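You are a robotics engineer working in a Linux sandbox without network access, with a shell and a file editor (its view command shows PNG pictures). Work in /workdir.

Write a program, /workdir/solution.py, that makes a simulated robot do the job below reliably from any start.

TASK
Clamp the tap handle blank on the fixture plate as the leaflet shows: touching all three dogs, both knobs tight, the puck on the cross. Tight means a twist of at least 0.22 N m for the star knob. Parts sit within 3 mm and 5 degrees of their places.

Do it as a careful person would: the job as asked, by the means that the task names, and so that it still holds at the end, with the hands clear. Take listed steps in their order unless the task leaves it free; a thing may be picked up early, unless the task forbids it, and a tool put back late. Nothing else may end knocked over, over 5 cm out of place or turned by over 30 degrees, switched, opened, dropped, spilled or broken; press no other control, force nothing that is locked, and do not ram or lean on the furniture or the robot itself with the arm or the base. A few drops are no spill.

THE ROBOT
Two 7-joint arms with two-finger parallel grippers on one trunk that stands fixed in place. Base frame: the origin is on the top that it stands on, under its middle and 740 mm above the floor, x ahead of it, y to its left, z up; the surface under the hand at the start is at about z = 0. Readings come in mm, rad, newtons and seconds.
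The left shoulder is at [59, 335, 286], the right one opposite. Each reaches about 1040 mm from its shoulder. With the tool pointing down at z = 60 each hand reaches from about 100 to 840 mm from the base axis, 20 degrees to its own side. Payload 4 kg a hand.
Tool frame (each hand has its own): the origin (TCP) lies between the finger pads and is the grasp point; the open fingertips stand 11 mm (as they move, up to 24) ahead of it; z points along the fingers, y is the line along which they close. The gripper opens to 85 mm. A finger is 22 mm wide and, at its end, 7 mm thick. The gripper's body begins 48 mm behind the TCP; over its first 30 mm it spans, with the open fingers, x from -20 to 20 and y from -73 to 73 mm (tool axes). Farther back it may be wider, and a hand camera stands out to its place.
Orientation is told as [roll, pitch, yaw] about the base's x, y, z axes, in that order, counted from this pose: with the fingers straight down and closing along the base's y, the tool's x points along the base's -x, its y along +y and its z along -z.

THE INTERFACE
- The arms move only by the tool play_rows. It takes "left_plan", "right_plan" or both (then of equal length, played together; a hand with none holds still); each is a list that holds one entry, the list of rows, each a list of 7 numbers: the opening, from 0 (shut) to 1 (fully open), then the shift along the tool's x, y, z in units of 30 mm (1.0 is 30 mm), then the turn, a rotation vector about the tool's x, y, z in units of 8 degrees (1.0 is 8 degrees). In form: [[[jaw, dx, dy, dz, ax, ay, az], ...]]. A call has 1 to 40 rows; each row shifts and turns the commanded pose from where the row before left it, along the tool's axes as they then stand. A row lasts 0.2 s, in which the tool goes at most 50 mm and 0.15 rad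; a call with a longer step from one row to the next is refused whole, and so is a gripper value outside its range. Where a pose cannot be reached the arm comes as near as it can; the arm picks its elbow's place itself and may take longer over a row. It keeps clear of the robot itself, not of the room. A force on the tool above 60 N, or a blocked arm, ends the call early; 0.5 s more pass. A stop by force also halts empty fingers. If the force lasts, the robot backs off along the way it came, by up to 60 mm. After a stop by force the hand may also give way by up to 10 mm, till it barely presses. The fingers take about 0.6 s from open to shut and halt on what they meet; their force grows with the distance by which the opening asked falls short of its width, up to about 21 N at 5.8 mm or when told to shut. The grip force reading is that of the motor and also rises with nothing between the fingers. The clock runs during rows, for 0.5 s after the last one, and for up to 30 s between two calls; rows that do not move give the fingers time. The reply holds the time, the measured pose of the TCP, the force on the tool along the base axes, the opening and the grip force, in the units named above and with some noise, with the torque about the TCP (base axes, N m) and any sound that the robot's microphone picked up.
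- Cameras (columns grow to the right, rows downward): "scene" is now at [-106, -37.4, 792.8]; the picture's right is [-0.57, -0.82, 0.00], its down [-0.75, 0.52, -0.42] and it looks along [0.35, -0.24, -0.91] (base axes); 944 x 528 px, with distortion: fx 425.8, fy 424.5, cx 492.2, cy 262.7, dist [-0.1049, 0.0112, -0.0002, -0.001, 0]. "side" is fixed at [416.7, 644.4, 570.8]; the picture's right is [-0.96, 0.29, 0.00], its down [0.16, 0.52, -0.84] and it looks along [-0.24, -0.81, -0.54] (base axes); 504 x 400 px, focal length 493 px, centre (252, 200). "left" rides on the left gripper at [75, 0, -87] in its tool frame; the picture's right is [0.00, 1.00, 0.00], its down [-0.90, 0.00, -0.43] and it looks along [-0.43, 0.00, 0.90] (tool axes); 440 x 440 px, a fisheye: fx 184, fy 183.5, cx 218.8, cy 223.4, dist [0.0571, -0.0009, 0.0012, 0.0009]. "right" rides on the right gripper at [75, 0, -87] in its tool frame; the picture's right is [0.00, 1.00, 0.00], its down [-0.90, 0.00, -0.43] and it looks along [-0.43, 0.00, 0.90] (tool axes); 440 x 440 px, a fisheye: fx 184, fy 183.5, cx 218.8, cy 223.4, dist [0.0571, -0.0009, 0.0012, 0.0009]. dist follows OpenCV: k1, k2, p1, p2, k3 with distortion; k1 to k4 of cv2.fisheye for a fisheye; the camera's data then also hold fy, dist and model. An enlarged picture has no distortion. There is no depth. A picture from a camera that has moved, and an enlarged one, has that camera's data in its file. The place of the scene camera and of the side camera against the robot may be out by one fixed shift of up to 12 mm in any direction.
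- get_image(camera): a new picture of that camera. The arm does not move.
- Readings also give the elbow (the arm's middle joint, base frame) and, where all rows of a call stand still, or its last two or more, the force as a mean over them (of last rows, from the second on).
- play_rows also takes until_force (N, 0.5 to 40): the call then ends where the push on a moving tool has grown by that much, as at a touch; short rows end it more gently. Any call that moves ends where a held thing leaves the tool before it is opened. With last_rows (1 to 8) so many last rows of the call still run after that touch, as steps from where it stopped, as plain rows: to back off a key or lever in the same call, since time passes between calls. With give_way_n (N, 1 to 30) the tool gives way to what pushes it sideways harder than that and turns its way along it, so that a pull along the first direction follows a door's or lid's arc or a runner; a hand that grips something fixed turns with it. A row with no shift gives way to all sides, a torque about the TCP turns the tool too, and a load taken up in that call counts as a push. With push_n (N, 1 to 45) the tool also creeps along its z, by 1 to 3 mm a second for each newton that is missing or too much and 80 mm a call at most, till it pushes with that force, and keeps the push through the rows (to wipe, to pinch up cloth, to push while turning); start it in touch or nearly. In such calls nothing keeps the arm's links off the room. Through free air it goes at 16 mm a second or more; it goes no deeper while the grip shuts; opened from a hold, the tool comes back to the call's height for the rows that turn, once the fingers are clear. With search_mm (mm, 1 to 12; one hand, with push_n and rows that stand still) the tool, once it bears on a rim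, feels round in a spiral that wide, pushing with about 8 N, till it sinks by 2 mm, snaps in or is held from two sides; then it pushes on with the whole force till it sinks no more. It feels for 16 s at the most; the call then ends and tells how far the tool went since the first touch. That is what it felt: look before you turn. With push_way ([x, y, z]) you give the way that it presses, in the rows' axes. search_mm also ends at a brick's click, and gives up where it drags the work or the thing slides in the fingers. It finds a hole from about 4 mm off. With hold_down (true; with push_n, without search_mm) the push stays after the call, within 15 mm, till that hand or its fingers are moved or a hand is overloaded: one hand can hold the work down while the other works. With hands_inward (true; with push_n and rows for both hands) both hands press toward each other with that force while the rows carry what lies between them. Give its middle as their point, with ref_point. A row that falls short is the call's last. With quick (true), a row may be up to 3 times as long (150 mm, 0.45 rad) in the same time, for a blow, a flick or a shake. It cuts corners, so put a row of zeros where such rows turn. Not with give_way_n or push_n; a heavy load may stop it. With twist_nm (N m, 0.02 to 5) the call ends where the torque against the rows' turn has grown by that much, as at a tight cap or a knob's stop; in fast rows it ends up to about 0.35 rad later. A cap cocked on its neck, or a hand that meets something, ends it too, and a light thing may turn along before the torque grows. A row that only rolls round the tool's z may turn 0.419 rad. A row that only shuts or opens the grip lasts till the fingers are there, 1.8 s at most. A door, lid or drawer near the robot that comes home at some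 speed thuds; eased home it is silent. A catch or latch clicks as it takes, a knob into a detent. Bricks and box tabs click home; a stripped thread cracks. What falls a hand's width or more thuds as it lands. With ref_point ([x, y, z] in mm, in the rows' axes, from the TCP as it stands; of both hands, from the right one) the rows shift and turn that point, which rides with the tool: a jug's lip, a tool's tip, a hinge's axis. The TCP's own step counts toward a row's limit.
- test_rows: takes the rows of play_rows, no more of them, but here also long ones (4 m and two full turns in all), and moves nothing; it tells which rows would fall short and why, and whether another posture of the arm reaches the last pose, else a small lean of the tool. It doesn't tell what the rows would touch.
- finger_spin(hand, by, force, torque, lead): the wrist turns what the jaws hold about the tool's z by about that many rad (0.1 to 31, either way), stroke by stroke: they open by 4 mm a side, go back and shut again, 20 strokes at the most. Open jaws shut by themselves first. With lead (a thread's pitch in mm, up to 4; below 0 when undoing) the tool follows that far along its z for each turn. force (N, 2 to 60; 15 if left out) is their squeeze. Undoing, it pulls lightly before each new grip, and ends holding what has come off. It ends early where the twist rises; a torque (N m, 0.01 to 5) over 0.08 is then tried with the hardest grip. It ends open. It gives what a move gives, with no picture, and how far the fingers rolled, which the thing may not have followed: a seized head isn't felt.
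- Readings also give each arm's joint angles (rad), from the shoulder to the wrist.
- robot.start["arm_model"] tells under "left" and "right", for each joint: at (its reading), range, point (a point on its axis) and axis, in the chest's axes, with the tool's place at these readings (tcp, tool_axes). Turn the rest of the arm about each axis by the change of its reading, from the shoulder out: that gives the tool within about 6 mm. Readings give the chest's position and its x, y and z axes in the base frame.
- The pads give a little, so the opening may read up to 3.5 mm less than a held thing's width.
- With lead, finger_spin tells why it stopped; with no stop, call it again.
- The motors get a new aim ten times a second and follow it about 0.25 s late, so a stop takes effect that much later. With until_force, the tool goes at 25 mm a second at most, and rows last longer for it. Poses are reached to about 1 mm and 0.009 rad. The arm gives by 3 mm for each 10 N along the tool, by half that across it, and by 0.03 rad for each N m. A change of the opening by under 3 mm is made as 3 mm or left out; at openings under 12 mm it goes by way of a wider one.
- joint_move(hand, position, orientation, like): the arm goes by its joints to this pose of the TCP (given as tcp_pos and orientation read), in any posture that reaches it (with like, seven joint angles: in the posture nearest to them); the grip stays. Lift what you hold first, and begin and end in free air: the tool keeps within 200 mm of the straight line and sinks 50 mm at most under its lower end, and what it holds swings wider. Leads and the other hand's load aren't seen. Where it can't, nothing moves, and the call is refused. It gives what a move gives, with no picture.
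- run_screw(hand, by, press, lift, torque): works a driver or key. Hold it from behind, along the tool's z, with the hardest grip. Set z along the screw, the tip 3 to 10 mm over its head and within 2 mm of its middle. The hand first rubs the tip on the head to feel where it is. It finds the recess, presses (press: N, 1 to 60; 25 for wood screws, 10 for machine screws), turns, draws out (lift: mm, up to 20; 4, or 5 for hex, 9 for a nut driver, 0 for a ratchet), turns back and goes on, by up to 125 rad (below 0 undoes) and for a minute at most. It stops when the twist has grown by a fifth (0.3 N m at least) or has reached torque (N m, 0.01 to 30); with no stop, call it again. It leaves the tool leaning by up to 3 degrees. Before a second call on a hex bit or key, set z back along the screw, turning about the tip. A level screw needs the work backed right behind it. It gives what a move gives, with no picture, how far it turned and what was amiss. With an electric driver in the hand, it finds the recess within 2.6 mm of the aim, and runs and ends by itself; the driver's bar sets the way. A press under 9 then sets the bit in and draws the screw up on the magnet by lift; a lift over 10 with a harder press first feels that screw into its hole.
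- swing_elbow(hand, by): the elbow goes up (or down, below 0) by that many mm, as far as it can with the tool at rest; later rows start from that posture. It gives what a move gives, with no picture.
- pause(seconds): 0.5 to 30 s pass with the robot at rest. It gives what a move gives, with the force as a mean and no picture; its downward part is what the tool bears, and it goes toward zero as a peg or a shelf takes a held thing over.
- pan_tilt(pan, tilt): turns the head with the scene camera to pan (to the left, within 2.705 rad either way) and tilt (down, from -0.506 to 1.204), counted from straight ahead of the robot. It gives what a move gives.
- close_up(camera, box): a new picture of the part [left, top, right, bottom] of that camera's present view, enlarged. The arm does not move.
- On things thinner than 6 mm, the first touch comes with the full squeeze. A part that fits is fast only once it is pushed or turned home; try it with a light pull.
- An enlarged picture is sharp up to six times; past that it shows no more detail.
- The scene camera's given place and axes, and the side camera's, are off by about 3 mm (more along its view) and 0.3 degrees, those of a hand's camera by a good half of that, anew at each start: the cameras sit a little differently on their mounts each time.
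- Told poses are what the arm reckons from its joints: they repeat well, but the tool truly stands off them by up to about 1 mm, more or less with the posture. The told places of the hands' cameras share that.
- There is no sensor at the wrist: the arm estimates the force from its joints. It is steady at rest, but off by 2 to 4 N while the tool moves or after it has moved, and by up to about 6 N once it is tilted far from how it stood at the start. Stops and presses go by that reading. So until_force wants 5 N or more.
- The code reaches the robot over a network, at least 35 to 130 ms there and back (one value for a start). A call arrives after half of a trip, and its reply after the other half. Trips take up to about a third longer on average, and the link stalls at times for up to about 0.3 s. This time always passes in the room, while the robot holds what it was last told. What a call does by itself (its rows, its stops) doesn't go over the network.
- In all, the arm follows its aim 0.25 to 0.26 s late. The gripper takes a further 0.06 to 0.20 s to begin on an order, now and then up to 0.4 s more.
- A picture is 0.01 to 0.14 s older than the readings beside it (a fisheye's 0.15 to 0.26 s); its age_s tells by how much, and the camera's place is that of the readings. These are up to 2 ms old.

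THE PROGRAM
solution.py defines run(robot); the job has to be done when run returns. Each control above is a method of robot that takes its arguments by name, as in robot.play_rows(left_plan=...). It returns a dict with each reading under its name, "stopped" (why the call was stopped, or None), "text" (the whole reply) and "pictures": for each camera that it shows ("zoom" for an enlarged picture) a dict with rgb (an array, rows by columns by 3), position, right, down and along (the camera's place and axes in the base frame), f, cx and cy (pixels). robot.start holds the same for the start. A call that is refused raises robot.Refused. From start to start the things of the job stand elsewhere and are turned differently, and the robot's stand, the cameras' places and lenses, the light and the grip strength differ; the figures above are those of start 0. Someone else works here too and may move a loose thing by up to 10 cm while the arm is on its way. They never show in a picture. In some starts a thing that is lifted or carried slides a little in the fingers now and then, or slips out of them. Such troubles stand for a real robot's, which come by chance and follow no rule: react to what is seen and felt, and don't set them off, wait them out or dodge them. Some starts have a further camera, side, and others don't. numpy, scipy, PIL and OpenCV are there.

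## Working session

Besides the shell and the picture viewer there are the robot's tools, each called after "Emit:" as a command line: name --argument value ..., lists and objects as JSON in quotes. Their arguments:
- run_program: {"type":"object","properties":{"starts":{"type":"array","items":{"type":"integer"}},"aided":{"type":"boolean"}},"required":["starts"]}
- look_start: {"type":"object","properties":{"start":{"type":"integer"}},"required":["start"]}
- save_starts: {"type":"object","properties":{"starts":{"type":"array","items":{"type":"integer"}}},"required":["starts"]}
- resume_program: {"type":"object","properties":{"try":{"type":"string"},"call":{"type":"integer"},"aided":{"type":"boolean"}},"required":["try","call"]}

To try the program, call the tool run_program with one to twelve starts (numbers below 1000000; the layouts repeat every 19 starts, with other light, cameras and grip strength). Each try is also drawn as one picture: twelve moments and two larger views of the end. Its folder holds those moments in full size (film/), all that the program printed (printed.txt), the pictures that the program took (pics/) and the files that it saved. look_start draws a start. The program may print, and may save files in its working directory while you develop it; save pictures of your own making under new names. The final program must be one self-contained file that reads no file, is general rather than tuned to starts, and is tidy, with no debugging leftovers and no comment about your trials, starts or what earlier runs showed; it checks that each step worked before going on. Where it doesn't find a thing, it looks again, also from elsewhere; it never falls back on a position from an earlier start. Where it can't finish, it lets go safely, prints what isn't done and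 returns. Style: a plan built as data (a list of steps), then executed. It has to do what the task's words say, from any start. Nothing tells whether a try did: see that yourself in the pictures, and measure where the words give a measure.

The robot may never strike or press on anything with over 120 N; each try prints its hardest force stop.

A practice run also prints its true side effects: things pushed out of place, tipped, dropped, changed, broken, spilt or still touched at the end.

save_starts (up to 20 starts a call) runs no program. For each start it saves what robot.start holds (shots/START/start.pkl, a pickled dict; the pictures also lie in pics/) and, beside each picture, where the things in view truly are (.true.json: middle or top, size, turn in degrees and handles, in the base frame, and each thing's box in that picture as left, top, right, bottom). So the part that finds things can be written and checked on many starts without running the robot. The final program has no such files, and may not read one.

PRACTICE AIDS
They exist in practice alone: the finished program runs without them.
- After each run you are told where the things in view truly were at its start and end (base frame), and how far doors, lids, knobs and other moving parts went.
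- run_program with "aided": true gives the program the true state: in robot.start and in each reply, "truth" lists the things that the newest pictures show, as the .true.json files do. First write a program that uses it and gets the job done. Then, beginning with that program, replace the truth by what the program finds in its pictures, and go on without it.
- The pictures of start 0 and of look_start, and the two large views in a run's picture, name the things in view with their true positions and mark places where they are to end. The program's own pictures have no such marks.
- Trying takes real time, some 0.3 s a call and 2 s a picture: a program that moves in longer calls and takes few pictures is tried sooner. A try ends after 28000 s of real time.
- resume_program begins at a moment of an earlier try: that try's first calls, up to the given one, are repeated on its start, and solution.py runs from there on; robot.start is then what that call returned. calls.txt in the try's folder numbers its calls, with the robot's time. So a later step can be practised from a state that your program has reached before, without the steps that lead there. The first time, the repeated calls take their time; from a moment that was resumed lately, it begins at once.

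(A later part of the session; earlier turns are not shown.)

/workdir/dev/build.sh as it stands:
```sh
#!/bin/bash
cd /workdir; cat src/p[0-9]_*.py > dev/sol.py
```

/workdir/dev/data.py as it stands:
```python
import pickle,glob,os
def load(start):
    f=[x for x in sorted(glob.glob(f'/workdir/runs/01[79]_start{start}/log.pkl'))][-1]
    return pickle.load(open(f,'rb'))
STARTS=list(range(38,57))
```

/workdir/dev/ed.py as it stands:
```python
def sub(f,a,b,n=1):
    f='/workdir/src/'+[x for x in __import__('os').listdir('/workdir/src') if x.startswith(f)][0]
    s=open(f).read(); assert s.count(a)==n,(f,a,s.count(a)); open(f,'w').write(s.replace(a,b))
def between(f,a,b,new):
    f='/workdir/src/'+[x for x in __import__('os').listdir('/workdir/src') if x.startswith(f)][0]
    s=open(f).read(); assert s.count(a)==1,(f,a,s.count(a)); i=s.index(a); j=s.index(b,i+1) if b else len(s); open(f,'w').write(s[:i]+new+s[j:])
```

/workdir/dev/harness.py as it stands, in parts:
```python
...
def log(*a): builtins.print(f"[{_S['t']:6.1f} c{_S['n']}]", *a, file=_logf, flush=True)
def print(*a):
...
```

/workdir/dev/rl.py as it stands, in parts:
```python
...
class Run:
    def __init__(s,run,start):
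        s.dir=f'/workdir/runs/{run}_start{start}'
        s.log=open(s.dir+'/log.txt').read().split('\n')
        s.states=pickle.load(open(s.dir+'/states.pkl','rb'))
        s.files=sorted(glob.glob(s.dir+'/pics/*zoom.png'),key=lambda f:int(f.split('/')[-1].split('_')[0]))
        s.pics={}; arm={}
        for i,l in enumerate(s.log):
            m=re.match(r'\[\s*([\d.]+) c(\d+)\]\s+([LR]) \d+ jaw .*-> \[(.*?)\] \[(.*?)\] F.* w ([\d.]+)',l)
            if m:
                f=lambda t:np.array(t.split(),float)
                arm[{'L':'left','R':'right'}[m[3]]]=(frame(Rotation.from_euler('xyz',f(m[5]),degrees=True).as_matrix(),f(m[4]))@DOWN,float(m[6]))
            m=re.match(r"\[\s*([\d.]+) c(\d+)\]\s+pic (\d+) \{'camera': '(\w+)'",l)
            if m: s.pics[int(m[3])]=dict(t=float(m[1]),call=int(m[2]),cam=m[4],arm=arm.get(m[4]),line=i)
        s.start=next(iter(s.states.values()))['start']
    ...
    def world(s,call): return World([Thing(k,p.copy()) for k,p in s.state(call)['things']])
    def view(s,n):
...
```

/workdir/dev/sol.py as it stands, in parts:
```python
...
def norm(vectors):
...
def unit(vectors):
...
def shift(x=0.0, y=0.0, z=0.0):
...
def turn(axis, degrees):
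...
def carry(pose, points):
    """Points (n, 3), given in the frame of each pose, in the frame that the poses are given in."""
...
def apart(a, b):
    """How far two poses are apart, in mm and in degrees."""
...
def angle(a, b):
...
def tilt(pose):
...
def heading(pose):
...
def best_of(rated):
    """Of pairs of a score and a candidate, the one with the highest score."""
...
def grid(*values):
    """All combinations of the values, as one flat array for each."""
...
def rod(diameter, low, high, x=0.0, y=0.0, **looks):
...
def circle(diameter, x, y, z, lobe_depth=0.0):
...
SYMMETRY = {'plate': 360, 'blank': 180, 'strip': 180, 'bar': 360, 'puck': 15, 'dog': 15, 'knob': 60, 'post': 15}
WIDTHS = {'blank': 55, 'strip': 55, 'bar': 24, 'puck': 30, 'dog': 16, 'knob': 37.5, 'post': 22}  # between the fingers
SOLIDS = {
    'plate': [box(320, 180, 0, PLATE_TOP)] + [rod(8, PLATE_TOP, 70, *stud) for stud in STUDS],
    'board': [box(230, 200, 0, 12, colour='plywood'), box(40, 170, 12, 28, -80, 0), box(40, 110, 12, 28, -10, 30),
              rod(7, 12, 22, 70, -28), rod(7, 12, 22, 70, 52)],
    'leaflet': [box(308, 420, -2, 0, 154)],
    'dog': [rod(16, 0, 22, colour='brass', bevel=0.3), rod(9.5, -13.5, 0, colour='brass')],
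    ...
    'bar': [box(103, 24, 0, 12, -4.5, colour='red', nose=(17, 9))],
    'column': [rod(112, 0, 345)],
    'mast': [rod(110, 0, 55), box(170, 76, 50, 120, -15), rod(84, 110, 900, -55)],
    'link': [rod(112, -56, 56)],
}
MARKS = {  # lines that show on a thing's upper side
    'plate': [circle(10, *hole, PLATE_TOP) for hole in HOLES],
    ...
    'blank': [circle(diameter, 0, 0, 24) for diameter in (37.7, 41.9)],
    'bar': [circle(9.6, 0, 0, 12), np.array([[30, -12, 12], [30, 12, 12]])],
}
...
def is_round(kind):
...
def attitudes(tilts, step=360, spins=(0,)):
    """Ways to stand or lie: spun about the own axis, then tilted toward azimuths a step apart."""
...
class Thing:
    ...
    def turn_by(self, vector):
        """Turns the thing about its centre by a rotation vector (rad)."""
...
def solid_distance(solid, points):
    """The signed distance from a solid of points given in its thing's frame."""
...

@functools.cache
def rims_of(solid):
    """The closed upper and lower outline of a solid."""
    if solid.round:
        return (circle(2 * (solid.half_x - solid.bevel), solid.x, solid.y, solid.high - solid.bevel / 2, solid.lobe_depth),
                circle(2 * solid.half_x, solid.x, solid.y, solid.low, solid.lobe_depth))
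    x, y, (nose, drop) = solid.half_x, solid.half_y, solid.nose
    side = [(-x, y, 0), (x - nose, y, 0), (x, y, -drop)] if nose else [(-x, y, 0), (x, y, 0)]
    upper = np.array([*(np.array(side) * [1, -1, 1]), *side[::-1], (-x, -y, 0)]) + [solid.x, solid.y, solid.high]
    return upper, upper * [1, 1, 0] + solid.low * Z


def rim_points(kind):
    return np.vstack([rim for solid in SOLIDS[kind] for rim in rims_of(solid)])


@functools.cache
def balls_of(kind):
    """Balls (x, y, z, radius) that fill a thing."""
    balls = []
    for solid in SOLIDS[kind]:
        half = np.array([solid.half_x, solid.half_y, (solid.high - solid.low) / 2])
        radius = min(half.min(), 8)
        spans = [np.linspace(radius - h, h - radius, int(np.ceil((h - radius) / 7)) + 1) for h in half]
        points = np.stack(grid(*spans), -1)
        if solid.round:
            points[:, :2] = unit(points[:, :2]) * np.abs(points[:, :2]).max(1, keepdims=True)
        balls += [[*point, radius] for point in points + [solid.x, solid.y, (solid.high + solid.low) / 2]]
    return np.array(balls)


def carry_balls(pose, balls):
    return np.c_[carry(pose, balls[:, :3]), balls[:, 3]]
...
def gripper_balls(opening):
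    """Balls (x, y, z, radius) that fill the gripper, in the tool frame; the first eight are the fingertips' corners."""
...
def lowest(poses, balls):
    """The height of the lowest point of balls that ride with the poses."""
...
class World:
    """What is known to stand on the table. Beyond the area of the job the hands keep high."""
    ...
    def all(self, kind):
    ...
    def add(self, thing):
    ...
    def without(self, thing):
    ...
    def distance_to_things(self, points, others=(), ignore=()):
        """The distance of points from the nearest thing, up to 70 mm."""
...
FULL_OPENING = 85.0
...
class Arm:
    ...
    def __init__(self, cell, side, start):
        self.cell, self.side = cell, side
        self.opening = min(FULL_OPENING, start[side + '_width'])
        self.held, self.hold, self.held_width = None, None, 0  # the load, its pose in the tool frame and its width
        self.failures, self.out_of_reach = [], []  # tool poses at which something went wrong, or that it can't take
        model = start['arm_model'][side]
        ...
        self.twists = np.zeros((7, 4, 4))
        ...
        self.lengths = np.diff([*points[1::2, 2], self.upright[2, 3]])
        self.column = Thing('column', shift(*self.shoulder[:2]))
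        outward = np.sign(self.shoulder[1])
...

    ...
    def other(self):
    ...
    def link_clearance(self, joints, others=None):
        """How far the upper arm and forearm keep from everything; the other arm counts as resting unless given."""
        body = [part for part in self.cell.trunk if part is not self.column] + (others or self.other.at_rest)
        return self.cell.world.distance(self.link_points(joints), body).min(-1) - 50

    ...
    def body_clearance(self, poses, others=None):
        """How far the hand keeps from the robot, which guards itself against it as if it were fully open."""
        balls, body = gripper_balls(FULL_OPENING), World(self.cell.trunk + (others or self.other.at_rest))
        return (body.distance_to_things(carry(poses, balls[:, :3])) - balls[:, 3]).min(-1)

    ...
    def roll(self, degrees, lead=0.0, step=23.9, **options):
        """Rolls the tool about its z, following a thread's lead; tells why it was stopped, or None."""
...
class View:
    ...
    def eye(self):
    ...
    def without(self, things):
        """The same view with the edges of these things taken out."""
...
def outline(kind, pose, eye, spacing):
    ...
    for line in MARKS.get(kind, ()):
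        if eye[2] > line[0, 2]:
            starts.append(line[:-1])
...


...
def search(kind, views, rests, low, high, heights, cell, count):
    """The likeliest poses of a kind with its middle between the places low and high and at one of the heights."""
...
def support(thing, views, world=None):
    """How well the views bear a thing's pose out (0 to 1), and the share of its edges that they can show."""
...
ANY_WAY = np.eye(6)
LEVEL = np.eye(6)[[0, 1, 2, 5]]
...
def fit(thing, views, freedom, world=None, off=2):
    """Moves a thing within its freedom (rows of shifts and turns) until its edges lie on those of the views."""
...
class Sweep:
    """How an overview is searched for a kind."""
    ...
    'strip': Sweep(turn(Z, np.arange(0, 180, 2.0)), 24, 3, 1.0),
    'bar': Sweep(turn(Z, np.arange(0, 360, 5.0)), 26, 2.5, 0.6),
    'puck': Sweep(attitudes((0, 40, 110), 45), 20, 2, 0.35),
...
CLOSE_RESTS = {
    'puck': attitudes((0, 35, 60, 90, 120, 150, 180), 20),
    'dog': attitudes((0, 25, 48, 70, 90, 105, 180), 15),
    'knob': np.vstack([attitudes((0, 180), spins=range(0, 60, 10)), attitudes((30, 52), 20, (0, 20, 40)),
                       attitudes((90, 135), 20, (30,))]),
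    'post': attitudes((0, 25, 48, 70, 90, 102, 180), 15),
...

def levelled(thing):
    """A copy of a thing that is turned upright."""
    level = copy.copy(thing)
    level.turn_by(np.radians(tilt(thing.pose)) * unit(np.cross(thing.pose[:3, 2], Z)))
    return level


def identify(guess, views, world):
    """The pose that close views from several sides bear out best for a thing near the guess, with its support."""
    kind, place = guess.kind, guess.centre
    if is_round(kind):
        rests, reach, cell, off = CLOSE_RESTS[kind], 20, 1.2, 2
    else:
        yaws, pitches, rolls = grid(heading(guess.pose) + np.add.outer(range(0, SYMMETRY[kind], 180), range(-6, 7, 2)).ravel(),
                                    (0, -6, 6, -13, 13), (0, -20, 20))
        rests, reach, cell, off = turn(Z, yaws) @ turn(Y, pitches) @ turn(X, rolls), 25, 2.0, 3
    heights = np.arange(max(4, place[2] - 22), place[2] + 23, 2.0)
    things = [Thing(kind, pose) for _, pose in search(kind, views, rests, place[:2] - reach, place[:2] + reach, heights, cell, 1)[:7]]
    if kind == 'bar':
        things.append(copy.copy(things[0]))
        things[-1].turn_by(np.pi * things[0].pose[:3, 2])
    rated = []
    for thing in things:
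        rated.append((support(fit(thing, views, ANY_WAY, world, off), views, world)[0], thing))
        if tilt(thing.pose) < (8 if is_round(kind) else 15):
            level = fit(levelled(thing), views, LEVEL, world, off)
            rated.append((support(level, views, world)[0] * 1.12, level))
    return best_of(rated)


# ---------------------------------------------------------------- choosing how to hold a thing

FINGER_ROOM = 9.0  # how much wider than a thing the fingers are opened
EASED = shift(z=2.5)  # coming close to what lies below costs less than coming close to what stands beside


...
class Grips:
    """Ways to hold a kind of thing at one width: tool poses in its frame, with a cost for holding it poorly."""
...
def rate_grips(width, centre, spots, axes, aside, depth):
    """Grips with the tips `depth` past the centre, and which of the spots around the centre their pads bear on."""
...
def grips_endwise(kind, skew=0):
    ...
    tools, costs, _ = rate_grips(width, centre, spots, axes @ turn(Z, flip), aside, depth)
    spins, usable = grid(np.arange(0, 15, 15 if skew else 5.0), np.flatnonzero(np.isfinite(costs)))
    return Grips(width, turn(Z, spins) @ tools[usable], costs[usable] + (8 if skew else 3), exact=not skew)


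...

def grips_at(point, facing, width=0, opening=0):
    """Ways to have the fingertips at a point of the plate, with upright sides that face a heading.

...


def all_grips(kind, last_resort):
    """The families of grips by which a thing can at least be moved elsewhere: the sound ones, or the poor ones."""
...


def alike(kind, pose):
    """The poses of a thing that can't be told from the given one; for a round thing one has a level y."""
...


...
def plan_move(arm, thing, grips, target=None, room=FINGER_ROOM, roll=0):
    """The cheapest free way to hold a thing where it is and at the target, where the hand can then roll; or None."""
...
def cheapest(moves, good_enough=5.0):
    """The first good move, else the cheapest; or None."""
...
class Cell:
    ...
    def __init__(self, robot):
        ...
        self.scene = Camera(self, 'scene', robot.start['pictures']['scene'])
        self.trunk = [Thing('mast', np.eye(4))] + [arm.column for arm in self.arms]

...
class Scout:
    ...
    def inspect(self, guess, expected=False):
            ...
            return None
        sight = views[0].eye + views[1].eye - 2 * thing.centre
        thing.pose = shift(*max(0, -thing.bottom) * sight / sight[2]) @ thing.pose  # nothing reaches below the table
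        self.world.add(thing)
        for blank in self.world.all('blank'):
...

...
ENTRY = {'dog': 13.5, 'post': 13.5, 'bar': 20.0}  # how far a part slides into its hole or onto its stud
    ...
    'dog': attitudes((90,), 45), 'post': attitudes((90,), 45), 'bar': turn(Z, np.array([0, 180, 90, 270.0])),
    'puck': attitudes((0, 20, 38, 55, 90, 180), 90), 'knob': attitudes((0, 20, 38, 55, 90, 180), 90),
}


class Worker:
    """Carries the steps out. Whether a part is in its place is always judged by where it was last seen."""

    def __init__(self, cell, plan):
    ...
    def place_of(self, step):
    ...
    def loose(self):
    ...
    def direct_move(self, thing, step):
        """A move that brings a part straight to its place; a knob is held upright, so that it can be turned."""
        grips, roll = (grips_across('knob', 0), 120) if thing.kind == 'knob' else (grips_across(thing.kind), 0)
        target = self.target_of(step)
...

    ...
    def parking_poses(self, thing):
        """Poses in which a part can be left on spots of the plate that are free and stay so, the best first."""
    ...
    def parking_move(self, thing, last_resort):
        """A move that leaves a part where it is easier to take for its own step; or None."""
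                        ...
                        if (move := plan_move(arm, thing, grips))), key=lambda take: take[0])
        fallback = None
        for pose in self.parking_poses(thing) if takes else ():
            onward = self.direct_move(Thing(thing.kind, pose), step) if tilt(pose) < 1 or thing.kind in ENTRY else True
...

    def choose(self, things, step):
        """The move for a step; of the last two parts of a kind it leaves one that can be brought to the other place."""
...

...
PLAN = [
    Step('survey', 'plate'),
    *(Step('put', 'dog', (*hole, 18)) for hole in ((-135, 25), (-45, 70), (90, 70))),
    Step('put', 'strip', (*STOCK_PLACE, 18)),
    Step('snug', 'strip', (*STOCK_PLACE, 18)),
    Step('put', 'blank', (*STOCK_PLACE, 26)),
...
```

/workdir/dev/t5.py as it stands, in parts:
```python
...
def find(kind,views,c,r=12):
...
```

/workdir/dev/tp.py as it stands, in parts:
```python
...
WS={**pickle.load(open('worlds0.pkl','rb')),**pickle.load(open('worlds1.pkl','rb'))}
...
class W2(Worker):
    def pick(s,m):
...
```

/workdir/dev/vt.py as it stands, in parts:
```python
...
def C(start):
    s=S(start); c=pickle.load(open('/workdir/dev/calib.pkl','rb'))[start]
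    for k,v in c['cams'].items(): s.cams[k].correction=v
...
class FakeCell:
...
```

```bash
cd /workdir; cat > /tmp/e.py <<'EOF'
import sys; sys.path.insert(0,'/workdir/dev')
from ed import *
# column: true size and guard
sub('p2',"""    'column': [rod(112, 0, 345)],
""","""    'column': [rod(94, 0, 345)],
    'guard': [rod(112, 0, 345)],  # the room that the robot keeps free round a column
""")
sub('p3',"self.column = Thing('column', shift(*self.shoulder[:2]))","self.column, self.guard = (Thing(kind, shift(*self.shoulder[:2])) for kind in ('column', 'guard'))")
sub('p3',"body = [part for part in self.cell.trunk if part is not self.column] + (others or self.other.at_rest)","body = [self.cell.mast, self.other.guard, *(others or self.other.at_rest)]")
sub('p3',"balls, body = gripper_balls(FULL_OPENING), World(self.cell.trunk + (others or self.other.at_rest))","""balls = gripper_balls(FULL_OPENING)
        body = World([self.cell.mast, self.guard, self.other.guard, *(others or self.other.at_rest)])""")
sub('p7',"self.trunk = [Thing('mast', np.eye(4))] + [arm.column for arm in self.arms]","""self.mast = Thing('mast', np.eye(4))
        self.trunk = [self.mast] + [arm.column for arm in self.arms]""")
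# marks on the underside
sub('p2',"MARKS = {  # lines that show on a thing's upper side","MARKS = {  # lines that show on a thing's upper side or, at z = 0, on its underside")
sub('p2',"'bar': [circle(9.6, 0, 0, 12), np.array([[30, -12, 12], [30, 12, 12]])],","'bar': [circle(9.6, 0, 0, 12), circle(9.6, 0, 0, 0), np.array([[30, -12, 12], [30, 12, 12]])],")
sub('p5',"if eye[2] > line[0, 2]:","if (eye[2] > line[0, 2]) == (line[0, 2] > 0):")
sub('p5',"'bar': Sweep(turn(Z, np.arange(0, 360, 5.0)), 26, 2.5, 0.6),","'bar': Sweep(np.vstack([turn(Z, np.arange(0, 360, 5.0)) @ turn(X, roll) for roll in (0.0, 90.0)]), 26, 2.5, 0.6),")
between('p5',"def levelled(thing):",None,'''def levelled(thing):
    """A copy of a thing that is turned into the nearest pose in which it would rest on a level top."""
    up = thing.pose[2, :3]
    faces = [Z, -Z, *([unit(up * [1, 1, 0])] if is_round(thing.kind) else [Y, -Y])]
    normal = thing.pose[:3, :3] @ max(faces, key=lambda face: face @ up)
    level = copy.copy(thing)
    level.turn_by(np.radians(angle(normal, Z)) * unit(np.cross(normal, Z)))
    return level


def identify(guess, views, world):
    """The pose that close views from several sides bear out best for a thing near the guess, with its support."""
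    kind, place = guess.kind, guess.centre
    if is_round(kind):
        rests, reach, cell, off = CLOSE_RESTS[kind], 20, 1.2, 2
    else:
        yaws = heading(guess.pose) + np.add.outer(range(0, SYMMETRY[kind], 180), range(-6, 7, 2)).ravel()
        rolls = (0, 20, 45, 70, 90, 180, -90, -70, -45, -20) if kind == 'bar' else (0, 20, -20)
        yaws, pitches, rolls = grid(yaws, (0, -6, 6, -13, 13), rolls)
        rests, reach, cell, off = turn(Z, yaws) @ turn(Y, pitches) @ turn(X, rolls), 25, 2.0, 3
    heights = np.arange(max(4, place[2] - 22), place[2] + 23, 2.0)
    things = [Thing(kind, pose) for _, pose in search(kind, views, rests, place[:2] - reach, place[:2] + reach, heights, cell, 1)[:7]]
    for axis in things[0].pose[:3, :3].T if kind == 'bar' else ():
        things.append(copy.copy(things[0]))
        things[-1].turn_by(np.pi * axis)
    rated = []
    for thing in things:
        rated.append((support(fit(thing, views, ANY_WAY, world, off), views, world)[0], thing))
        level = levelled(thing)
        if apart(level.pose, thing.pose)[1] < (8 if is_round(kind) else 15):
            rated.append((support(fit(level, views, LEVEL, world, off), views, world)[0] * 1.12, level))
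    return best_of(rated)


''')
sub('p7','''        sight = views[0].eye + views[1].eye - 2 * thing.centre
        thing.pose = shift(*max(0, -thing.bottom) * sight / sight[2]) @ thing.pose  # nothing reaches below the table
''','''        if thing.bottom < 4 and self.world.distance_to_things(thing.centre * [1, 1, 0] + Z) > 0:
            sight = views[0].eye + views[1].eye - 2 * thing.centre
            thing.pose = shift(*-thing.bottom * sight / sight[2]) @ thing.pose  # it lies on the bare table
''')
between('p6','''@functools.cache
def grips_across(''','''@functools.cache
def grips_endwise''','''@functools.cache
def grips_across(kind, max_pitch=180, by_pin=False):
    """Grips that close across a round thing's body, or its pin, pitched from its own upright by up to max_pitch."""
    solid = SOLIDS[kind][by_pin]
    width, height = 2 * solid.half_x if by_pin else WIDTHS[kind], solid.high - solid.low
    pitch, aside, depth = grid(range(-165, 181, 15), range(-9, 10, 3), np.arange(-4.5, 16, 2.5))
    x, z = grid([-8.3, 8.3] if solid.lobe_depth else [0], np.arange(0.5 - height / 2, height / 2))
    tools, costs, on_pad = rate_grips(width, (solid.low + height / 2) * Z, np.c_[x, 0 * x, z], turn(Y, pitch), aside, depth)
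    usable = np.isfinite(costs) & (np.abs(pitch) <= max_pitch)
    if solid.lobe_depth:
        usable &= (on_pad.reshape(len(tools), 2, -1).sum(2).min(1) >= 3) & (depth < 9)
    if by_pin:
        balls = gripper_balls(width)
        usable &= (solid_distance(SOLIDS[kind][0], carry(tools, balls[:, :3])) - balls[:, 3]).min(1) > 1.5
    return Grips(width, tools[usable], (costs + np.abs(pitch) / 60 + 5 * by_pin)[usable])


@functools.cache
def grips_from_above(kind, roll=0):
    """Grips across the middle of a long part that lies rolled about its length by a multiple of 90 degrees."""
    solid = SOLIDS[kind][0]
    width, height = np.roll([2 * solid.half_y, solid.high], roll // 90)
    pitches, asides = ((-56, -48, 48, 56), range(-9, 10, 3)) if roll == 180 else (range(-40, 41, 8), [0])
    pitch, aside, depth, flip = grid(pitches, asides, np.arange(-6, 11, 1.0), range(0, SYMMETRY[kind], 180))
    x, z = grid(range(-10, 11, 2), np.arange(0.5 - height / 2, height / 2))
    tools, costs, _ = rate_grips(width, np.zeros(3), np.c_[x, 0 * x, z], turn(Y, pitch) @ turn(Z, flip), aside, depth)
    usable = np.isfinite(costs) & (lowest(tools, gripper_balls(width)) > 1.5 - height / 2)
    tools = shift(solid.x, 0, solid.high / 2) @ turn(X, -float(roll)) @ tools
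    return Grips(width, tools[usable], (costs + np.abs(pitch) / 60)[usable])


''')
sub('p6',"np.arange(0, 15, 15 if skew else 5.0)","np.arange(0, 15, 15 if skew else 2.5)")
between('p6','''@functools.cache
def grips_beside_pin''','def grips_at(point','')
between('p6',"def all_grips(kind, last_resort):","def alike(kind, pose):",'''def plain_grips(kind):
    return grips_across(kind) if is_round(kind) else grips_from_above(kind)


def all_grips(kind, last_resort):
    """The families of grips by which a thing can at least be moved elsewhere: the sound ones, or the poor ones."""
    sound, poor = [plain_grips(kind)], []
    if kind == 'bar':
        sound += [grips_from_above(kind, roll) for roll in (90, -90, 180)]
    if is_round(kind):
        sound.append(grips_endwise(kind))
        poor += [grips_endwise(kind, skew) for skew in range(-75, 76, 15) if skew]
    if kind in ('dog', 'knob', 'post'):
        (poor if kind == 'post' else sound).append(grips_across(kind, by_pin=True))
    return poor if last_resort else sound


''')
sub('p8',"else (grips_across(thing.kind), 0)","else (plain_grips(thing.kind), 0)")
sub('p8','''    'puck': attitudes((0, 20, 38, 55, 90, 180), 90), 'knob': attitudes((0, 20, 38, 55, 90, 180), 90),
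}
''','''    'puck': attitudes((0, 20, 38, 55, 90, 180), 90), 'knob': attitudes((0, 20, 38, 55, 90, 180), 90),
}
BAR_SLANTS = [  # a bar that has tumbled over is stood on one of its lower edges, from where it falls flat
    shift(*edge) @ turn(axis, degrees) @ shift(*-edge)
    for edge, axis, degrees in ((-12 * Y, X, 45.0), (12 * Y, X, -45.0), (-56 * X, Y, -74.0), (47 * X, Y, 74.0))
]
''')
between('p8',"        fallback = None\n","    def choose(",'''        slants = BAR_SLANTS if thing.kind == 'bar' and tilt(thing.pose) > 60 else [np.eye(4)]
        fallback = None
        for pose in self.parking_poses(thing) if takes else ():
            onward = self.direct_move(Thing(thing.kind, pose), step) if tilt(pose) < 1 or thing.kind in ENTRY else True
            if onward or fallback is None:
                moves = (plan_move(arm, thing, grips, pose @ slant) for _, arm, grips in takes for slant in slants)
                move = cheapest(moves, takes[0][0] + 5)
                if move and onward:
                    return move
                fallback = fallback or move
        return fallback

''')
EOF
python /tmp/e.py; bash dev/build.sh; cat dev/vt.py | head -40; grep -n "trunk" dev/*.py | grep -v "^dev/sol.py" | head
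```

```text
import sys,time
from sol import *
import sol
from data import *
from mont import mont
np.set_printoptions(precision=2,suppress=True,linewidth=170)
NAMES={'fixture plate':'plate','brass stop dog':'dog','fiberboard spoil strip':'strip','walnut tap handle blank':'blank','touch-off puck':'puck','heel post':'post','clamp bar':'bar','star knob':'knob','fixture leaflet':'leaflet','pin board':'board'}
ZC=dict(dog=4,post=9,knob=11.5,puck=8,strip=4,blank=12)
def thing_of(t):
    k=NAMES[t['name']]; x,y,z=t['centre']; yaw=t['yaw']
    if k=='plate': return Thing(k,shift(x,y)@turn(Z,yaw))
    if k in('board','rack'): return Thing(k,shift(x,y)@turn(Z,yaw+90))
    if k=='leaflet': return Thing(k,shift(x,y)@turn(Z,yaw+90)@shift(-92)@turn(Y,-59.))
    if k=='bar': return Thing(k,shift(x,y,z-6)@turn(Z,yaw+90)@shift(4.5))
    return Thing(k,shift(x,y,z-ZC[k])@turn(Z,yaw))
class S:
    def __init__(s,start):
        s.d=load(start); s.cams={}; s.views=[]
        for r in s.d['log']:
            if r['tag']=='raw': continue
            if r['cam'] not in s.cams:
                c=Camera.__new__(Camera); c.correction=np.eye(4); l=np.log(s.d['start']['pictures'][r['cam']]['rgb'].reshape(-1,3)+8.0); c.cast=np.median(l-l[:,1:2],0); c.name=r['cam']
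                c.stiffness=0.3/np.repeat([2.0,0.003] if r['cam']!='scene' else [8.0,0.005],3)**2; s.cams[r['cam']]=c
        s.truth=[t for t in s.d['truth'] if t['name'] in NAMES]
    def view(s,r):
        if 'view' not in r:
            v=r['view']=View(s.cams[r['cam']],r['pic'])
            if r['tool'] is not None:
                b=gripper_balls(85); v.cover(np.c_[carry(r['tool'],b[:,:3]),b[:,3]])
        return r['view']
    def tag(s,tag,cam=None): return [s.view(r) for r in s.d['log'] if r['tag']==tag and cam in(None,r['cam'])]
    def near(s,t): return [s.view(r) for r in s.d['log'] if 'at' in r and norm(r['at'][:2]-t['centre'][:2])<3]
    def true(s,k): return [t for t in s.truth if NAMES[t['name']]==k]
def draw(view,things,scale=1,crop=None,base=None):
    im=cv2.resize(view.rgb if base is None else base,None,fx=scale,fy=scale,interpolation=cv2.INTER_CUBIC)
    for t in things:
        p,_=outline(t.kind,t.pose,view.eye,1.5 if EXTENT[t.kind]<80 else 3)
        for u in (view.project(p)+0.5)*scale-0.5:
            if np.abs(u).max()<1e4: cv2.circle(im,(int(round(u[0]*8)),int(round(u[1]*8))),6,(0,255,0),-1,cv2.LINE_AA,3)
    if crop:
dev/probe_solution.py:448:        body = [part for part in self.cell.trunk if part is not self.column] + (others or self.other.at_rest)
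dev/probe_solution.py:459:        body = self.cell.trunk + (others or self.other.at_rest)
dev/probe_solution.py:1223:        self.trunk = [Thing('mast', np.eye(4))] + [arm.column for arm in self.arms]
dev/probe_solution.py:1262:                    and self.world.distance_to_things(sight, self.trunk).min() > 0:
dev/probe_solution.py:1290:            view.cover_things(self.cell.trunk + links + self.world.all('leaflet'))
dev/td.py:50:        if c.world.distance_to_things(t.centre[None],c.trunk,c.world.things)[0]>22 and tilt(t.pose)>3: break
dev/tg.py:13:    col=cl([c.trunk[0]] if mast else [arms['left'].column],pts,balls[:,3]); oth=cl(arm.other.as_obstacles(oj),pts,balls[:,3])
dev/tg.py:14:    lk=cl([x for x in c.trunk if x is not arm.column]+arm.other.as_obstacles(oj),arm.link_points(j),50)
dev/tg4.py:14:    col=cl(c.trunk,pts,balls[:,3]); oth=cl(arm.other.as_obstacles(oj),pts,balls[:,3])
dev/tg4.py:15:    lk=cl([x for x in c.trunk if x is not arm.column]+arm.other.as_obstacles(oj),arm.link_points(j),50)
```

```bash
cd /workdir/dev; cat > t21.py <<'EOF'
import rl,re,glob,sys,time
from sol import *
import sol
np.set_printoptions(precision=1,suppress=True,linewidth=200)
rec=[]; sup=sol.support
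def s2(t,*a):
    r=sup(t,*a); rec.append((r[0],tilt(t.pose),heading(t.pose))); return r
sol.support=s2
runs=[d.split('/')[-1].split('_start') for d in sorted(glob.glob('../runs/03[5-9]_*')) if glob.glob(d+'/states.pkl')]
for run,st in runs[int(sys.argv[1])::2]:
    try: r=rl.Run(run,st)
    except Exception as e: continue
    n=0
    for i,l in enumerate(r.log):
        m=re.search(r'c(\d+)\]  INSPECT bar \[(.*?)\] T([\d.]+) h([-\d.]+)',l)
        if not m: continue
        pics=[k for k,p in r.pics.items() if p['line']>i][:2]
        res=[x for x in r.log[i:] if 'found' in x][0]
        c=np.array(m[2].split(),float)
        if c[2]>70: continue
        n+=1
        if n>(9 if st=='105' else 4): break
        g=Thing('bar',shift(*c)@turn(Z,float(m[4]))@shift(4.5,0,-6))
        W=r.world(int(m[1])); W=World([t for t in W.things if not(t.kind=='bar' and norm(t.centre-c)<40)])
        V=[r.view(k).without(W.things) for k in pics]; rec.clear(); t0=time.time()
        s,t=identify(g,V,W)
        h=heading(t.pose)
        def best(f): return round(max([x[0] for x in rec if f(x)],default=0),2)
        print(run,st,round(s,2),t.centre,'T',round(tilt(t.pose)),'h',round(h,1),'| up',best(lambda x:x[1]<30 and abs((x[2]-h+180)%360-180)<90),'rev',best(lambda x:x[1]<30 and abs((x[2]-h+180)%360-180)>90),'side',best(lambda x:30<x[1]<150),'down',best(lambda x:x[1]>150),round(time.time()-t0,1),res[res.find('trueT'):][:20],flush=True)
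EOF
(timeout 570 python t21.py 0 > o0.txt 2>&1 & timeout 570 python t21.py 1 > o1.txt 2>&1; wait); cat o0.txt o1.txt
```

```text
036 100 0.76 [ 232.  -393.4   27.9] T 0 h 0.4 | up 0.72 rev 0.48 side 0 down 0.63 2.3 trueT0 yaw-90.0 [0.6
036 100 0.75 [ 351.8 -392.1   27.9] T 0 h 0.6 | up 0.68 rev 0.48 side 0 down 0.63 2.2 trueT0 yaw-90.0 [0.6
036 124 0.81 [ 355.3 -376.1   27.9] T 0 h 1.6 | up 0.77 rev 0.54 side 0 down 0.71 1.9 trueT0 yaw-88.0 [0.7
036 124 0.81 [ 235.3 -379.6   27.1] T 0 h 1.6 | up 0.79 rev 0.52 side 0 down 0.65 2.2 trueT0 yaw-88.0 [0.7
036 97 0.85 [ 258.4 -376.7   27.7] T 0 h -1.6 | up 0.76 rev 0.52 side 0 down 0.69 2.3 trueT0 yaw-92.0 [0.7
036 97 0.79 [ 378.6 -379.6   28.2] T 0 h -1.4 | up 0.71 rev 0.5 side 0 down 0.65 2.4 trueT0 yaw-92.0 [0.7
037 100 0.75 [ 351.9 -391.9   27.4] T 0 h 0.5 | up 0.68 rev 0.49 side 0 down 0.62 2.2 trueT0 yaw-90.0 [0.6
037 100 0.8 [ 231.  -393.2   28.7] T 0 h 0.4 | up 0.76 rev 0.54 side 0 down 0.66 2.0 trueT0 yaw-90.0 [0.7
037 100 0.64 [246.4 -60.7  55. ] T 0 h -0.5 | up 0.59 rev 0.42 side 0 down 0.53 2.4 trueT0 yaw-90.0 [0.6
037 100 0.59 [ 246.3 -241.3   55.7] T 0 h -0.5 | up 0.56 rev 0.4 side 0 down 0.52 3.7 trueT0 yaw-91.0 [0.6
037 97 0.81 [ 258.9 -376.6   28.7] T 0 h -1.6 | up 0.75 rev 0.51 side 0 down 0.69 2.3 trueT0 yaw-92.0 [0.7
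037 97 0.77 [ 378.9 -380.1   29.3] T 0 h -1.4 | up 0.71 rev 0.5 side 0 down 0.65 2.1 trueT0 yaw-92.0 [0.6
038 116 0.85 [ 259.5 -376.6   26.8] T 0 h -1.7 | up 0.76 rev 0.53 side 0 down 0.69 1.9 trueT0 yaw-92.0 [0.7
038 116 0.82 [ 380.2 -379.2   28.3] T 0 h -1.5 | up 0.75 rev 0.53 side 0 down 0.69 2.5 trueT0 yaw-92.0 [0.7
039 105 0.71 [ 234.8 -378.6   27.1] T 0 h 1.7 | up 0.68 rev 0.46 side 0 down 0.64 2.3 trueT0 yaw-88.0 [0.4
039 105 0.62 [ 354.7 -374.9   27.4] T 0 h 1.8 | up 0.56 rev 0.44 side 0 down 0.54 2.0 trueT0 yaw-88.0 [0.5
039 105 0.66 [ 357.2 -370.9   26.7] T 0 h -7.9 | up 0.6 rev 0.44 side 0 down 0.55 1.9 trueT0 yaw-98.0 [0.5
039 105 0.57 [357.7 -89.4  55. ] T 0 h -100.4 | up 0.53 rev 0.39 side 0 down 0.47 2.2 trueT0 yaw170.0 [0.5
039 105 0.74 [ 231.5 -377.1   33.3] T 90 h -39.6 | up 0 rev 0 side 0.66 down 0 2.0 trueT90 yaw41.0 [0.2
039 105 0.67 [ 231.5 -377.5   33.2] T 90 h -39.7 | up 0 rev 0 side 0.6 down 0 2.1 d
039 105 0.64 [ 231.5 -377.4   33.2] T 90 h -39.4 | up 0 rev 0 side 0.57 down 0 1.7 d
039 105 0.28 [ 232.5 -428.8   42.4] T 67 h 91.7 | up 0 rev 0 side 0.28 down 0 1.3 d
039 105 0.19 [508.4  25.8  32. ] T 180 h 74.3 | up 0.18 rev 0.1 side 0 down 0.17 1.8 d
039 135 0.6 [ 380.8 -379.5   28.3] T 0 h -1.5 | up 0.54 rev 0.38 side 0 down 0.52 1.7 trueT0 yaw-92.0 [0.5
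039 135 0.73 [ 260.  -376.1   27.5] T 0 h -1.7 | up 0.67 rev 0.48 side 0 down 0.58 2.3 trueT0 yaw-92.0 [0.6
036 109 0.75 [ 221.  -298.    28.6] T 0 h 7.8 | up 0.71 rev 0.51 side 0 down 0.65 2.1 trueT0 yaw-82.0 [0.6
036 109 0.79 [ 339.9 -281.6   28.4] T 0 h 7.9 | up 0.71 rev 0.49 side 0 down 0.63 2.6 trueT0 yaw-82.0 [0.7
036 132 0.8 [ 352.2 -337.9   27.7] T 0 h -0.5 | up 0.72 rev 0.51 side 0 down 0.63 2.1 trueT0 yaw-91.0 [0.7
036 132 0.81 [ 232.7 -336.    27. ] T 0 h -0.7 | up 0.73 rev 0.51 side 0 down 0.64 1.9 trueT0 yaw-91.0 [0.7
036 98 0.75 [ 251.2 -388.8   27. ] T 0 h -2.0 | up 0.73 rev 0.52 side 0 down 0.64 2.7 trueT0 yaw-92.0 [0.6
036 98 0.71 [ 371.5 -393.    27.6] T 0 h -1.9 | up 0.65 rev 0.46 side 0 down 0.6 2.0 trueT0 yaw-92.0 [0.6
037 109 0.73 [ 221.4 -297.6   28.2] T 0 h 7.7 | up 0.72 rev 0.51 side 0 down 0.65 2.1 trueT0 yaw-82.0 [0.6
037 109 0.79 [ 339.8 -281.    27.6] T 0 h 7.7 | up 0.74 rev 0.51 side 0 down 0.66 2.2 trueT0 yaw-82.0 [0.7
037 109 0.71 [361.2 -81.3  56.8] T 0 h -106.1 | up 0.63 rev 0.49 side 0 down 0.59 2.8 trueT0 yaw164.0 [0.7
037 109 0.7 [188.3 -33.2  56.5] T 0 h -106.2 | up 0.63 rev 0.48 side 0 down 0.58 3.0 trueT0 yaw164.0 [0.7
037 98 0.76 [ 250.9 -389.1   27.2] T 0 h -1.9 | up 0.73 rev 0.53 side 0 down 0.64 3.1 trueT0 yaw-92.0 [0.6
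037 98 0.71 [ 371.  -392.7   27.1] T 0 h -1.9 | up 0.64 rev 0.44 side 0 down 0.6 2.6 trueT0 yaw-92.0 [0.6
037 98 0.74 [ 371.4 -393.4   28.2] T 0 h -0.4 | up 0.71 rev 0.5 side 0.32 down 0 1.8 trueT0 yaw-90.0 [0.2
037 98 0.63 [246.2 -58.7  54.8] T 0 h -0.1 | up 0.56 rev 0.43 side 0 down 0.52 2.3 trueT0 yaw-90.0 [0.6
038 97 0.84 [ 258.5 -377.1   26.8] T 0 h -1.7 | up 0.76 rev 0.52 side 0 down 0.67 2.8 trueT0 yaw-92.0 [0.7
038 97 0.75 [ 379.  -380.    27.9] T 0 h -1.5 | up 0.67 rev 0.5 side 0 down 0.64 2.4 trueT0 yaw-92.0 [0.6
038 97 0.61 [196.  -10.5  55.5] T 0 h -0.3 | up 0.59 rev 0.41 side 0 down 0.51 2.1 trueT0 yaw-90.0 [0.6
038 97 0.61 [ 194.  -190.9   55.5] T 0 h -0.4 | up 0.57 rev 0.42 side 0 down 0.5 2.2 trueT0 yaw-90.0 [0.6
039 128 0.75 [ 221.4 -297.5   28. ] T 0 h 7.8 | up 0.73 rev 0.52 side 0 down 0.67 1.9 trueT0 yaw-82.0 [0.6
039 128 0.79 [ 339.9 -281.4   28. ] T 0 h 7.9 | up 0.71 rev 0.48 side 0 down 0.65 1.8 trueT0 yaw-82.0 [0.7
039 128 0.68 [361.  -81.2  55.9] T 0 h -105.9 | up 0.61 rev 0.45 side 0 down 0.58 2.0 trueT0 yaw164.0 [0.7
039 128 0.71 [186.7 -32.6  55.4] T 0 h -106.0 | up 0.63 rev 0.46 side 0 down 0.6 2.0 trueT0 yaw164.0 [0.7
039 151 0.85 [ 352.  -337.3   26.7] T 0 h -0.9 | up 0.77 rev 0.51 side 0 down 0.7 1.8 trueT0 yaw-91.0 [0.7
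039 151 0.82 [ 232.  -335.2   27.3] T 0 h -0.9 | up 0.76 rev 0.51 side 0 down 0.67 2.0 trueT0 yaw-91.0 [0.7
039 151 0.73 [246.5 -10.2  56. ] T 0 h -0.3 | up 0.65 rev 0.49 side 0 down 0.59 2.0 trueT0 yaw-90.0 [0.7
039 151 0.67 [ 245.7 -189.8   54.7] T 0 h -0.3 | up 0.63 rev 0.47 side 0 down 0.58 2.0 trueT0 yaw-90.0 [0.7
```

```bash
cd /workdir; cat > /tmp/e.py <<'EOF'
import sys; sys.path.insert(0,'/workdir/dev')
from ed import *
between('p5',"    rated = []\n    for thing in things:\n        rated.append((support(fit(thing, views, ANY_WAY",None,'''    rated = []
    for thing in things:
        fit(thing, views, ANY_WAY, world, off)
        trust = 0.92 if kind == 'bar' and tilt(thing.pose) > 135 else 1  # its plain underside fits too easily
        rated.append((support(thing, views, world)[0] * trust, thing))
        level = levelled(thing)
        if apart(level.pose, thing.pose)[1] < (8 if is_round(kind) else 15):
            rated.append((support(fit(level, views, LEVEL, world, off), views, world)[0] * trust * 1.12, level))
    return best_of(rated)


''')
EOF
python /tmp/e.py; bash dev/build.sh; cd dev; cat > t22.py <<'EOF'
from tp import *
rng=np.random.default_rng(int(sys.argv[1]))
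for st in sorted(WS)[int(sys.argv[1])::2]:
    out=[]
    for roll in (90,-90,180,180):
        c=FakeCell(WS[st]['start'])
        for k,p in WS[st]['things']: c.world.add(Thing(k,p))
        w=W2(c,PLAN[1:-1]); w.out=[]
        for s in PLAN:
            if s.action=='put' and s.kind in('dog','strip','blank','post'):
                t=[t for t in w.loose() if t.kind==s.kind][0]; t.pose=w.place_of(s)
            if s.action=='snug': w.finished.add(s)
        bars=c.world.all('bar'); steps=[s for s in PLAN if s.kind=='bar' and s.action=='put']
        bars[0].pose=w.place_of(steps[0])
        b=bars[1]; b.turn_by(np.radians(roll)*b.pose[:3,0]); b.turn_by(rng.uniform(-1.2,1.2)*Z); b.pose=shift(z=22-b.bottom)@b.pose
        t0=time.time(); m=w.parking_move(b,False)
        if not m: out.append(f'{roll}:NONE'); continue
        w.pick(m); out.append(f'{roll}:{w.out[-1]}T{tilt(m.target):.0f}[{time.time()-t0:.0f}s]')
    print(st%19,*out,flush=True)
EOF
(timeout 570 python t22.py 0 > o0.txt 2>&1 & timeout 570 python t22.py 1 > o1.txt 2>&1; wait); cat o0.txt o1.txt | cut -c1-250; timeout 200 python t18.py
```

```text
Traceback (most recent call last):
  File "/workdir/dev/t22.py", line 16, in <module>
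    t0=time.time(); m=w.parking_move(b,False)
                      ~~~~~~~~~~~~~~^^^^^^^^^
  File "/workdir/dev/sol.py", line 1788, in parking_move
    takes = sorted(((move.cost, arm, grips) for arm in self.cell.arms for grips in all_grips(thing.kind, last_resort)
  File "/workdir/dev/sol.py", line 1789, in <genexpr>
    if (move := plan_move(arm, thing, grips))), key=lambda take: take[0])
                ~~~~~~~~~^^^^^^^^^^^^^^^^^^^
  File "/workdir/dev/sol.py", line 1238, in plan_move
    end.check(np.argsort(hoped)[:min(30, np.isfinite(hoped).sum())])
    ~~~~~~~~~^^^^^^^^^^^^^^^^^^^^^^^^^^^^^^^^^^^^^^^^^^^^^^^^^^^^^^^
  File "/workdir/dev/sol.py", line 1205, in check
    self.arm.body_clearance(stations).min(1) * 0.35 + 2], 0)
    ~~~~~~~~~~~~~~~~~~~~~~~^^^^^^^^^^
  File "/workdir/dev/sol.py", line 475, in body_clearance
    body = World([self.cell.mast, self.guard, self.other.guard, *(others or self.other.at_rest)])
                  ^^^^^^^^^^^^^^
AttributeError: 'FakeCell' object has no attribute 'mast'
Traceback (most recent call last):
  File "/workdir/dev/t22.py", line 16, in <module>
    t0=time.time(); m=w.parking_move(b,False)
                      ~~~~~~~~~~~~~~^^^^^^^^^
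  File "/workdir/dev/sol.py", line 1788, in parking_move
    takes = sorted(((move.cost, arm, grips) for arm in self.cell.arms for grips in all_grips(thing.kind, last_resort)
  File "/workdir/dev/sol.py", line 1789, in <genexpr>
    if (move := plan_move(arm, thing, grips))), key=lambda take: take[0])
                ~~~~~~~~~^^^^^^^^^^^^^^^^^^^
  File "/workdir/dev/sol.py", line 1238, in plan_move
    end.check(np.argsort(hoped)[:min(30, np.isfinite(hoped).sum())])
    ~~~~~~~~~^^^^^^^^^^^^^^^^^^^^^^^^^^^^^^^^^^^^^^^^^^^^^^^^^^^^^^^
  File "/workdir/dev/sol.py", line 1205, in check
    self.arm.body_clearance(stations).min(1) * 0.35 + 2], 0)
    ~~~~~~~~~~~~~~~~~~~~~~~^^^^^^^^^^
  File "/workdir/dev/sol.py", line 475, in body_clearance
    body = World([self.cell.mast, self.guard, self.other.guard, *(others or self.other.at_rest)])
                  ^^^^^^^^^^^^^^
AttributeError: 'FakeCell' object has no attribute 'mast'Traceback (most recent call last):
  File "/workdir/dev/t18.py", line 9, in <module>
    w=W2(c,PLAN[1:-1]); t0=time.time(); m=w.parking_move(post,False)
                                          ~~~~~~~~~~~~~~^^^^^^^^^^^^
  File "/workdir/dev/sol.py", line 1788, in parking_move
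    takes = sorted(((move.cost, arm, grips) for arm in self.cell.arms for grips in all_grips(thing.kind, last_resort)
                    if (move := plan_move(arm, thing, grips))), key=lambda take: take[0])
  File "/workdir/dev/sol.py", line 1789, in <genexpr>
    if (move := plan_move(arm, thing, grips))), key=lambda take: take[0])
                ~~~~~~~~~^^^^^^^^^^^^^^^^^^^
  File "/workdir/dev/sol.py", line 1238, in plan_move
    end.check(np.argsort(hoped)[:min(30, np.isfinite(hoped).sum())])
    ~~~~~~~~~^^^^^^^^^^^^^^^^^^^^^^^^^^^^^^^^^^^^^^^^^^^^^^^^^^^^^^^
  File "/workdir/dev/sol.py", line 1205, in check
    self.arm.body_clearance(stations).min(1) * 0.35 + 2], 0)
    ~~~~~~~~~~~~~~~~~~~~~~~^^^^^^^^^^
  File "/workdir/dev/sol.py", line 475, in body_clearance
    body = World([self.cell.mast, self.guard, self.other.guard, *(others or self.other.at_rest)])
                  ^^^^^^^^^^^^^^
AttributeError: 'FakeCell' object has no attribute 'mast'
```

```bash
cd /workdir; ls; ls dev; wc -l src/*; ls runs | tail -5
```

```text
dev
pics
runs
shots
solution.py
src
start0
__pycache__
adhoc.py
base.py
build.sh
c1.py
calib.pkl
data.py
deploy.sh
e1.py
e10.py
e2.py
e3.py
e4.py
e5.py
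e6.py
e7.py
e8.py
e9.py
ed.py
guard.pkl
harness.py
kin0.py
lg.sh
mkworlds.py
mont.py
o0.txt
o1.txt
ov.py
pic.py
probe_solution.py
rl.py
small.pkl
sol.py
t1.py
t10.py
t11.py
t12.py
t13.py
t14.py
t15.py
t16.py
t17.py
t18.py
t19.py
t2.py
t20.py
t21.py
t22.py
t3.py
t4.py
t5.py
t6.py
t7.py
t8.py
t9.py
td.py
tf.py
tg.py
tg2.py
tg3.py
tg4.py
tk.py
tp.py
tq.py
tr.py
truth.py
trv.py
vt.py
worlds0.pkl
worlds1.pkl
   101 src/p1_geometry.py
   243 src/p2_shapes.py
   250 src/p3_arm.py
    46 src/p4_camera.py
   410 src/p5_vision.py
   205 src/p6_grips.py
   255 src/p7_cell.py
   447 src/p8_work.py
    47 src/p9_plan.py
  2004 total
038_start97
039_start105
039_start128
039_start135
039_start151
```

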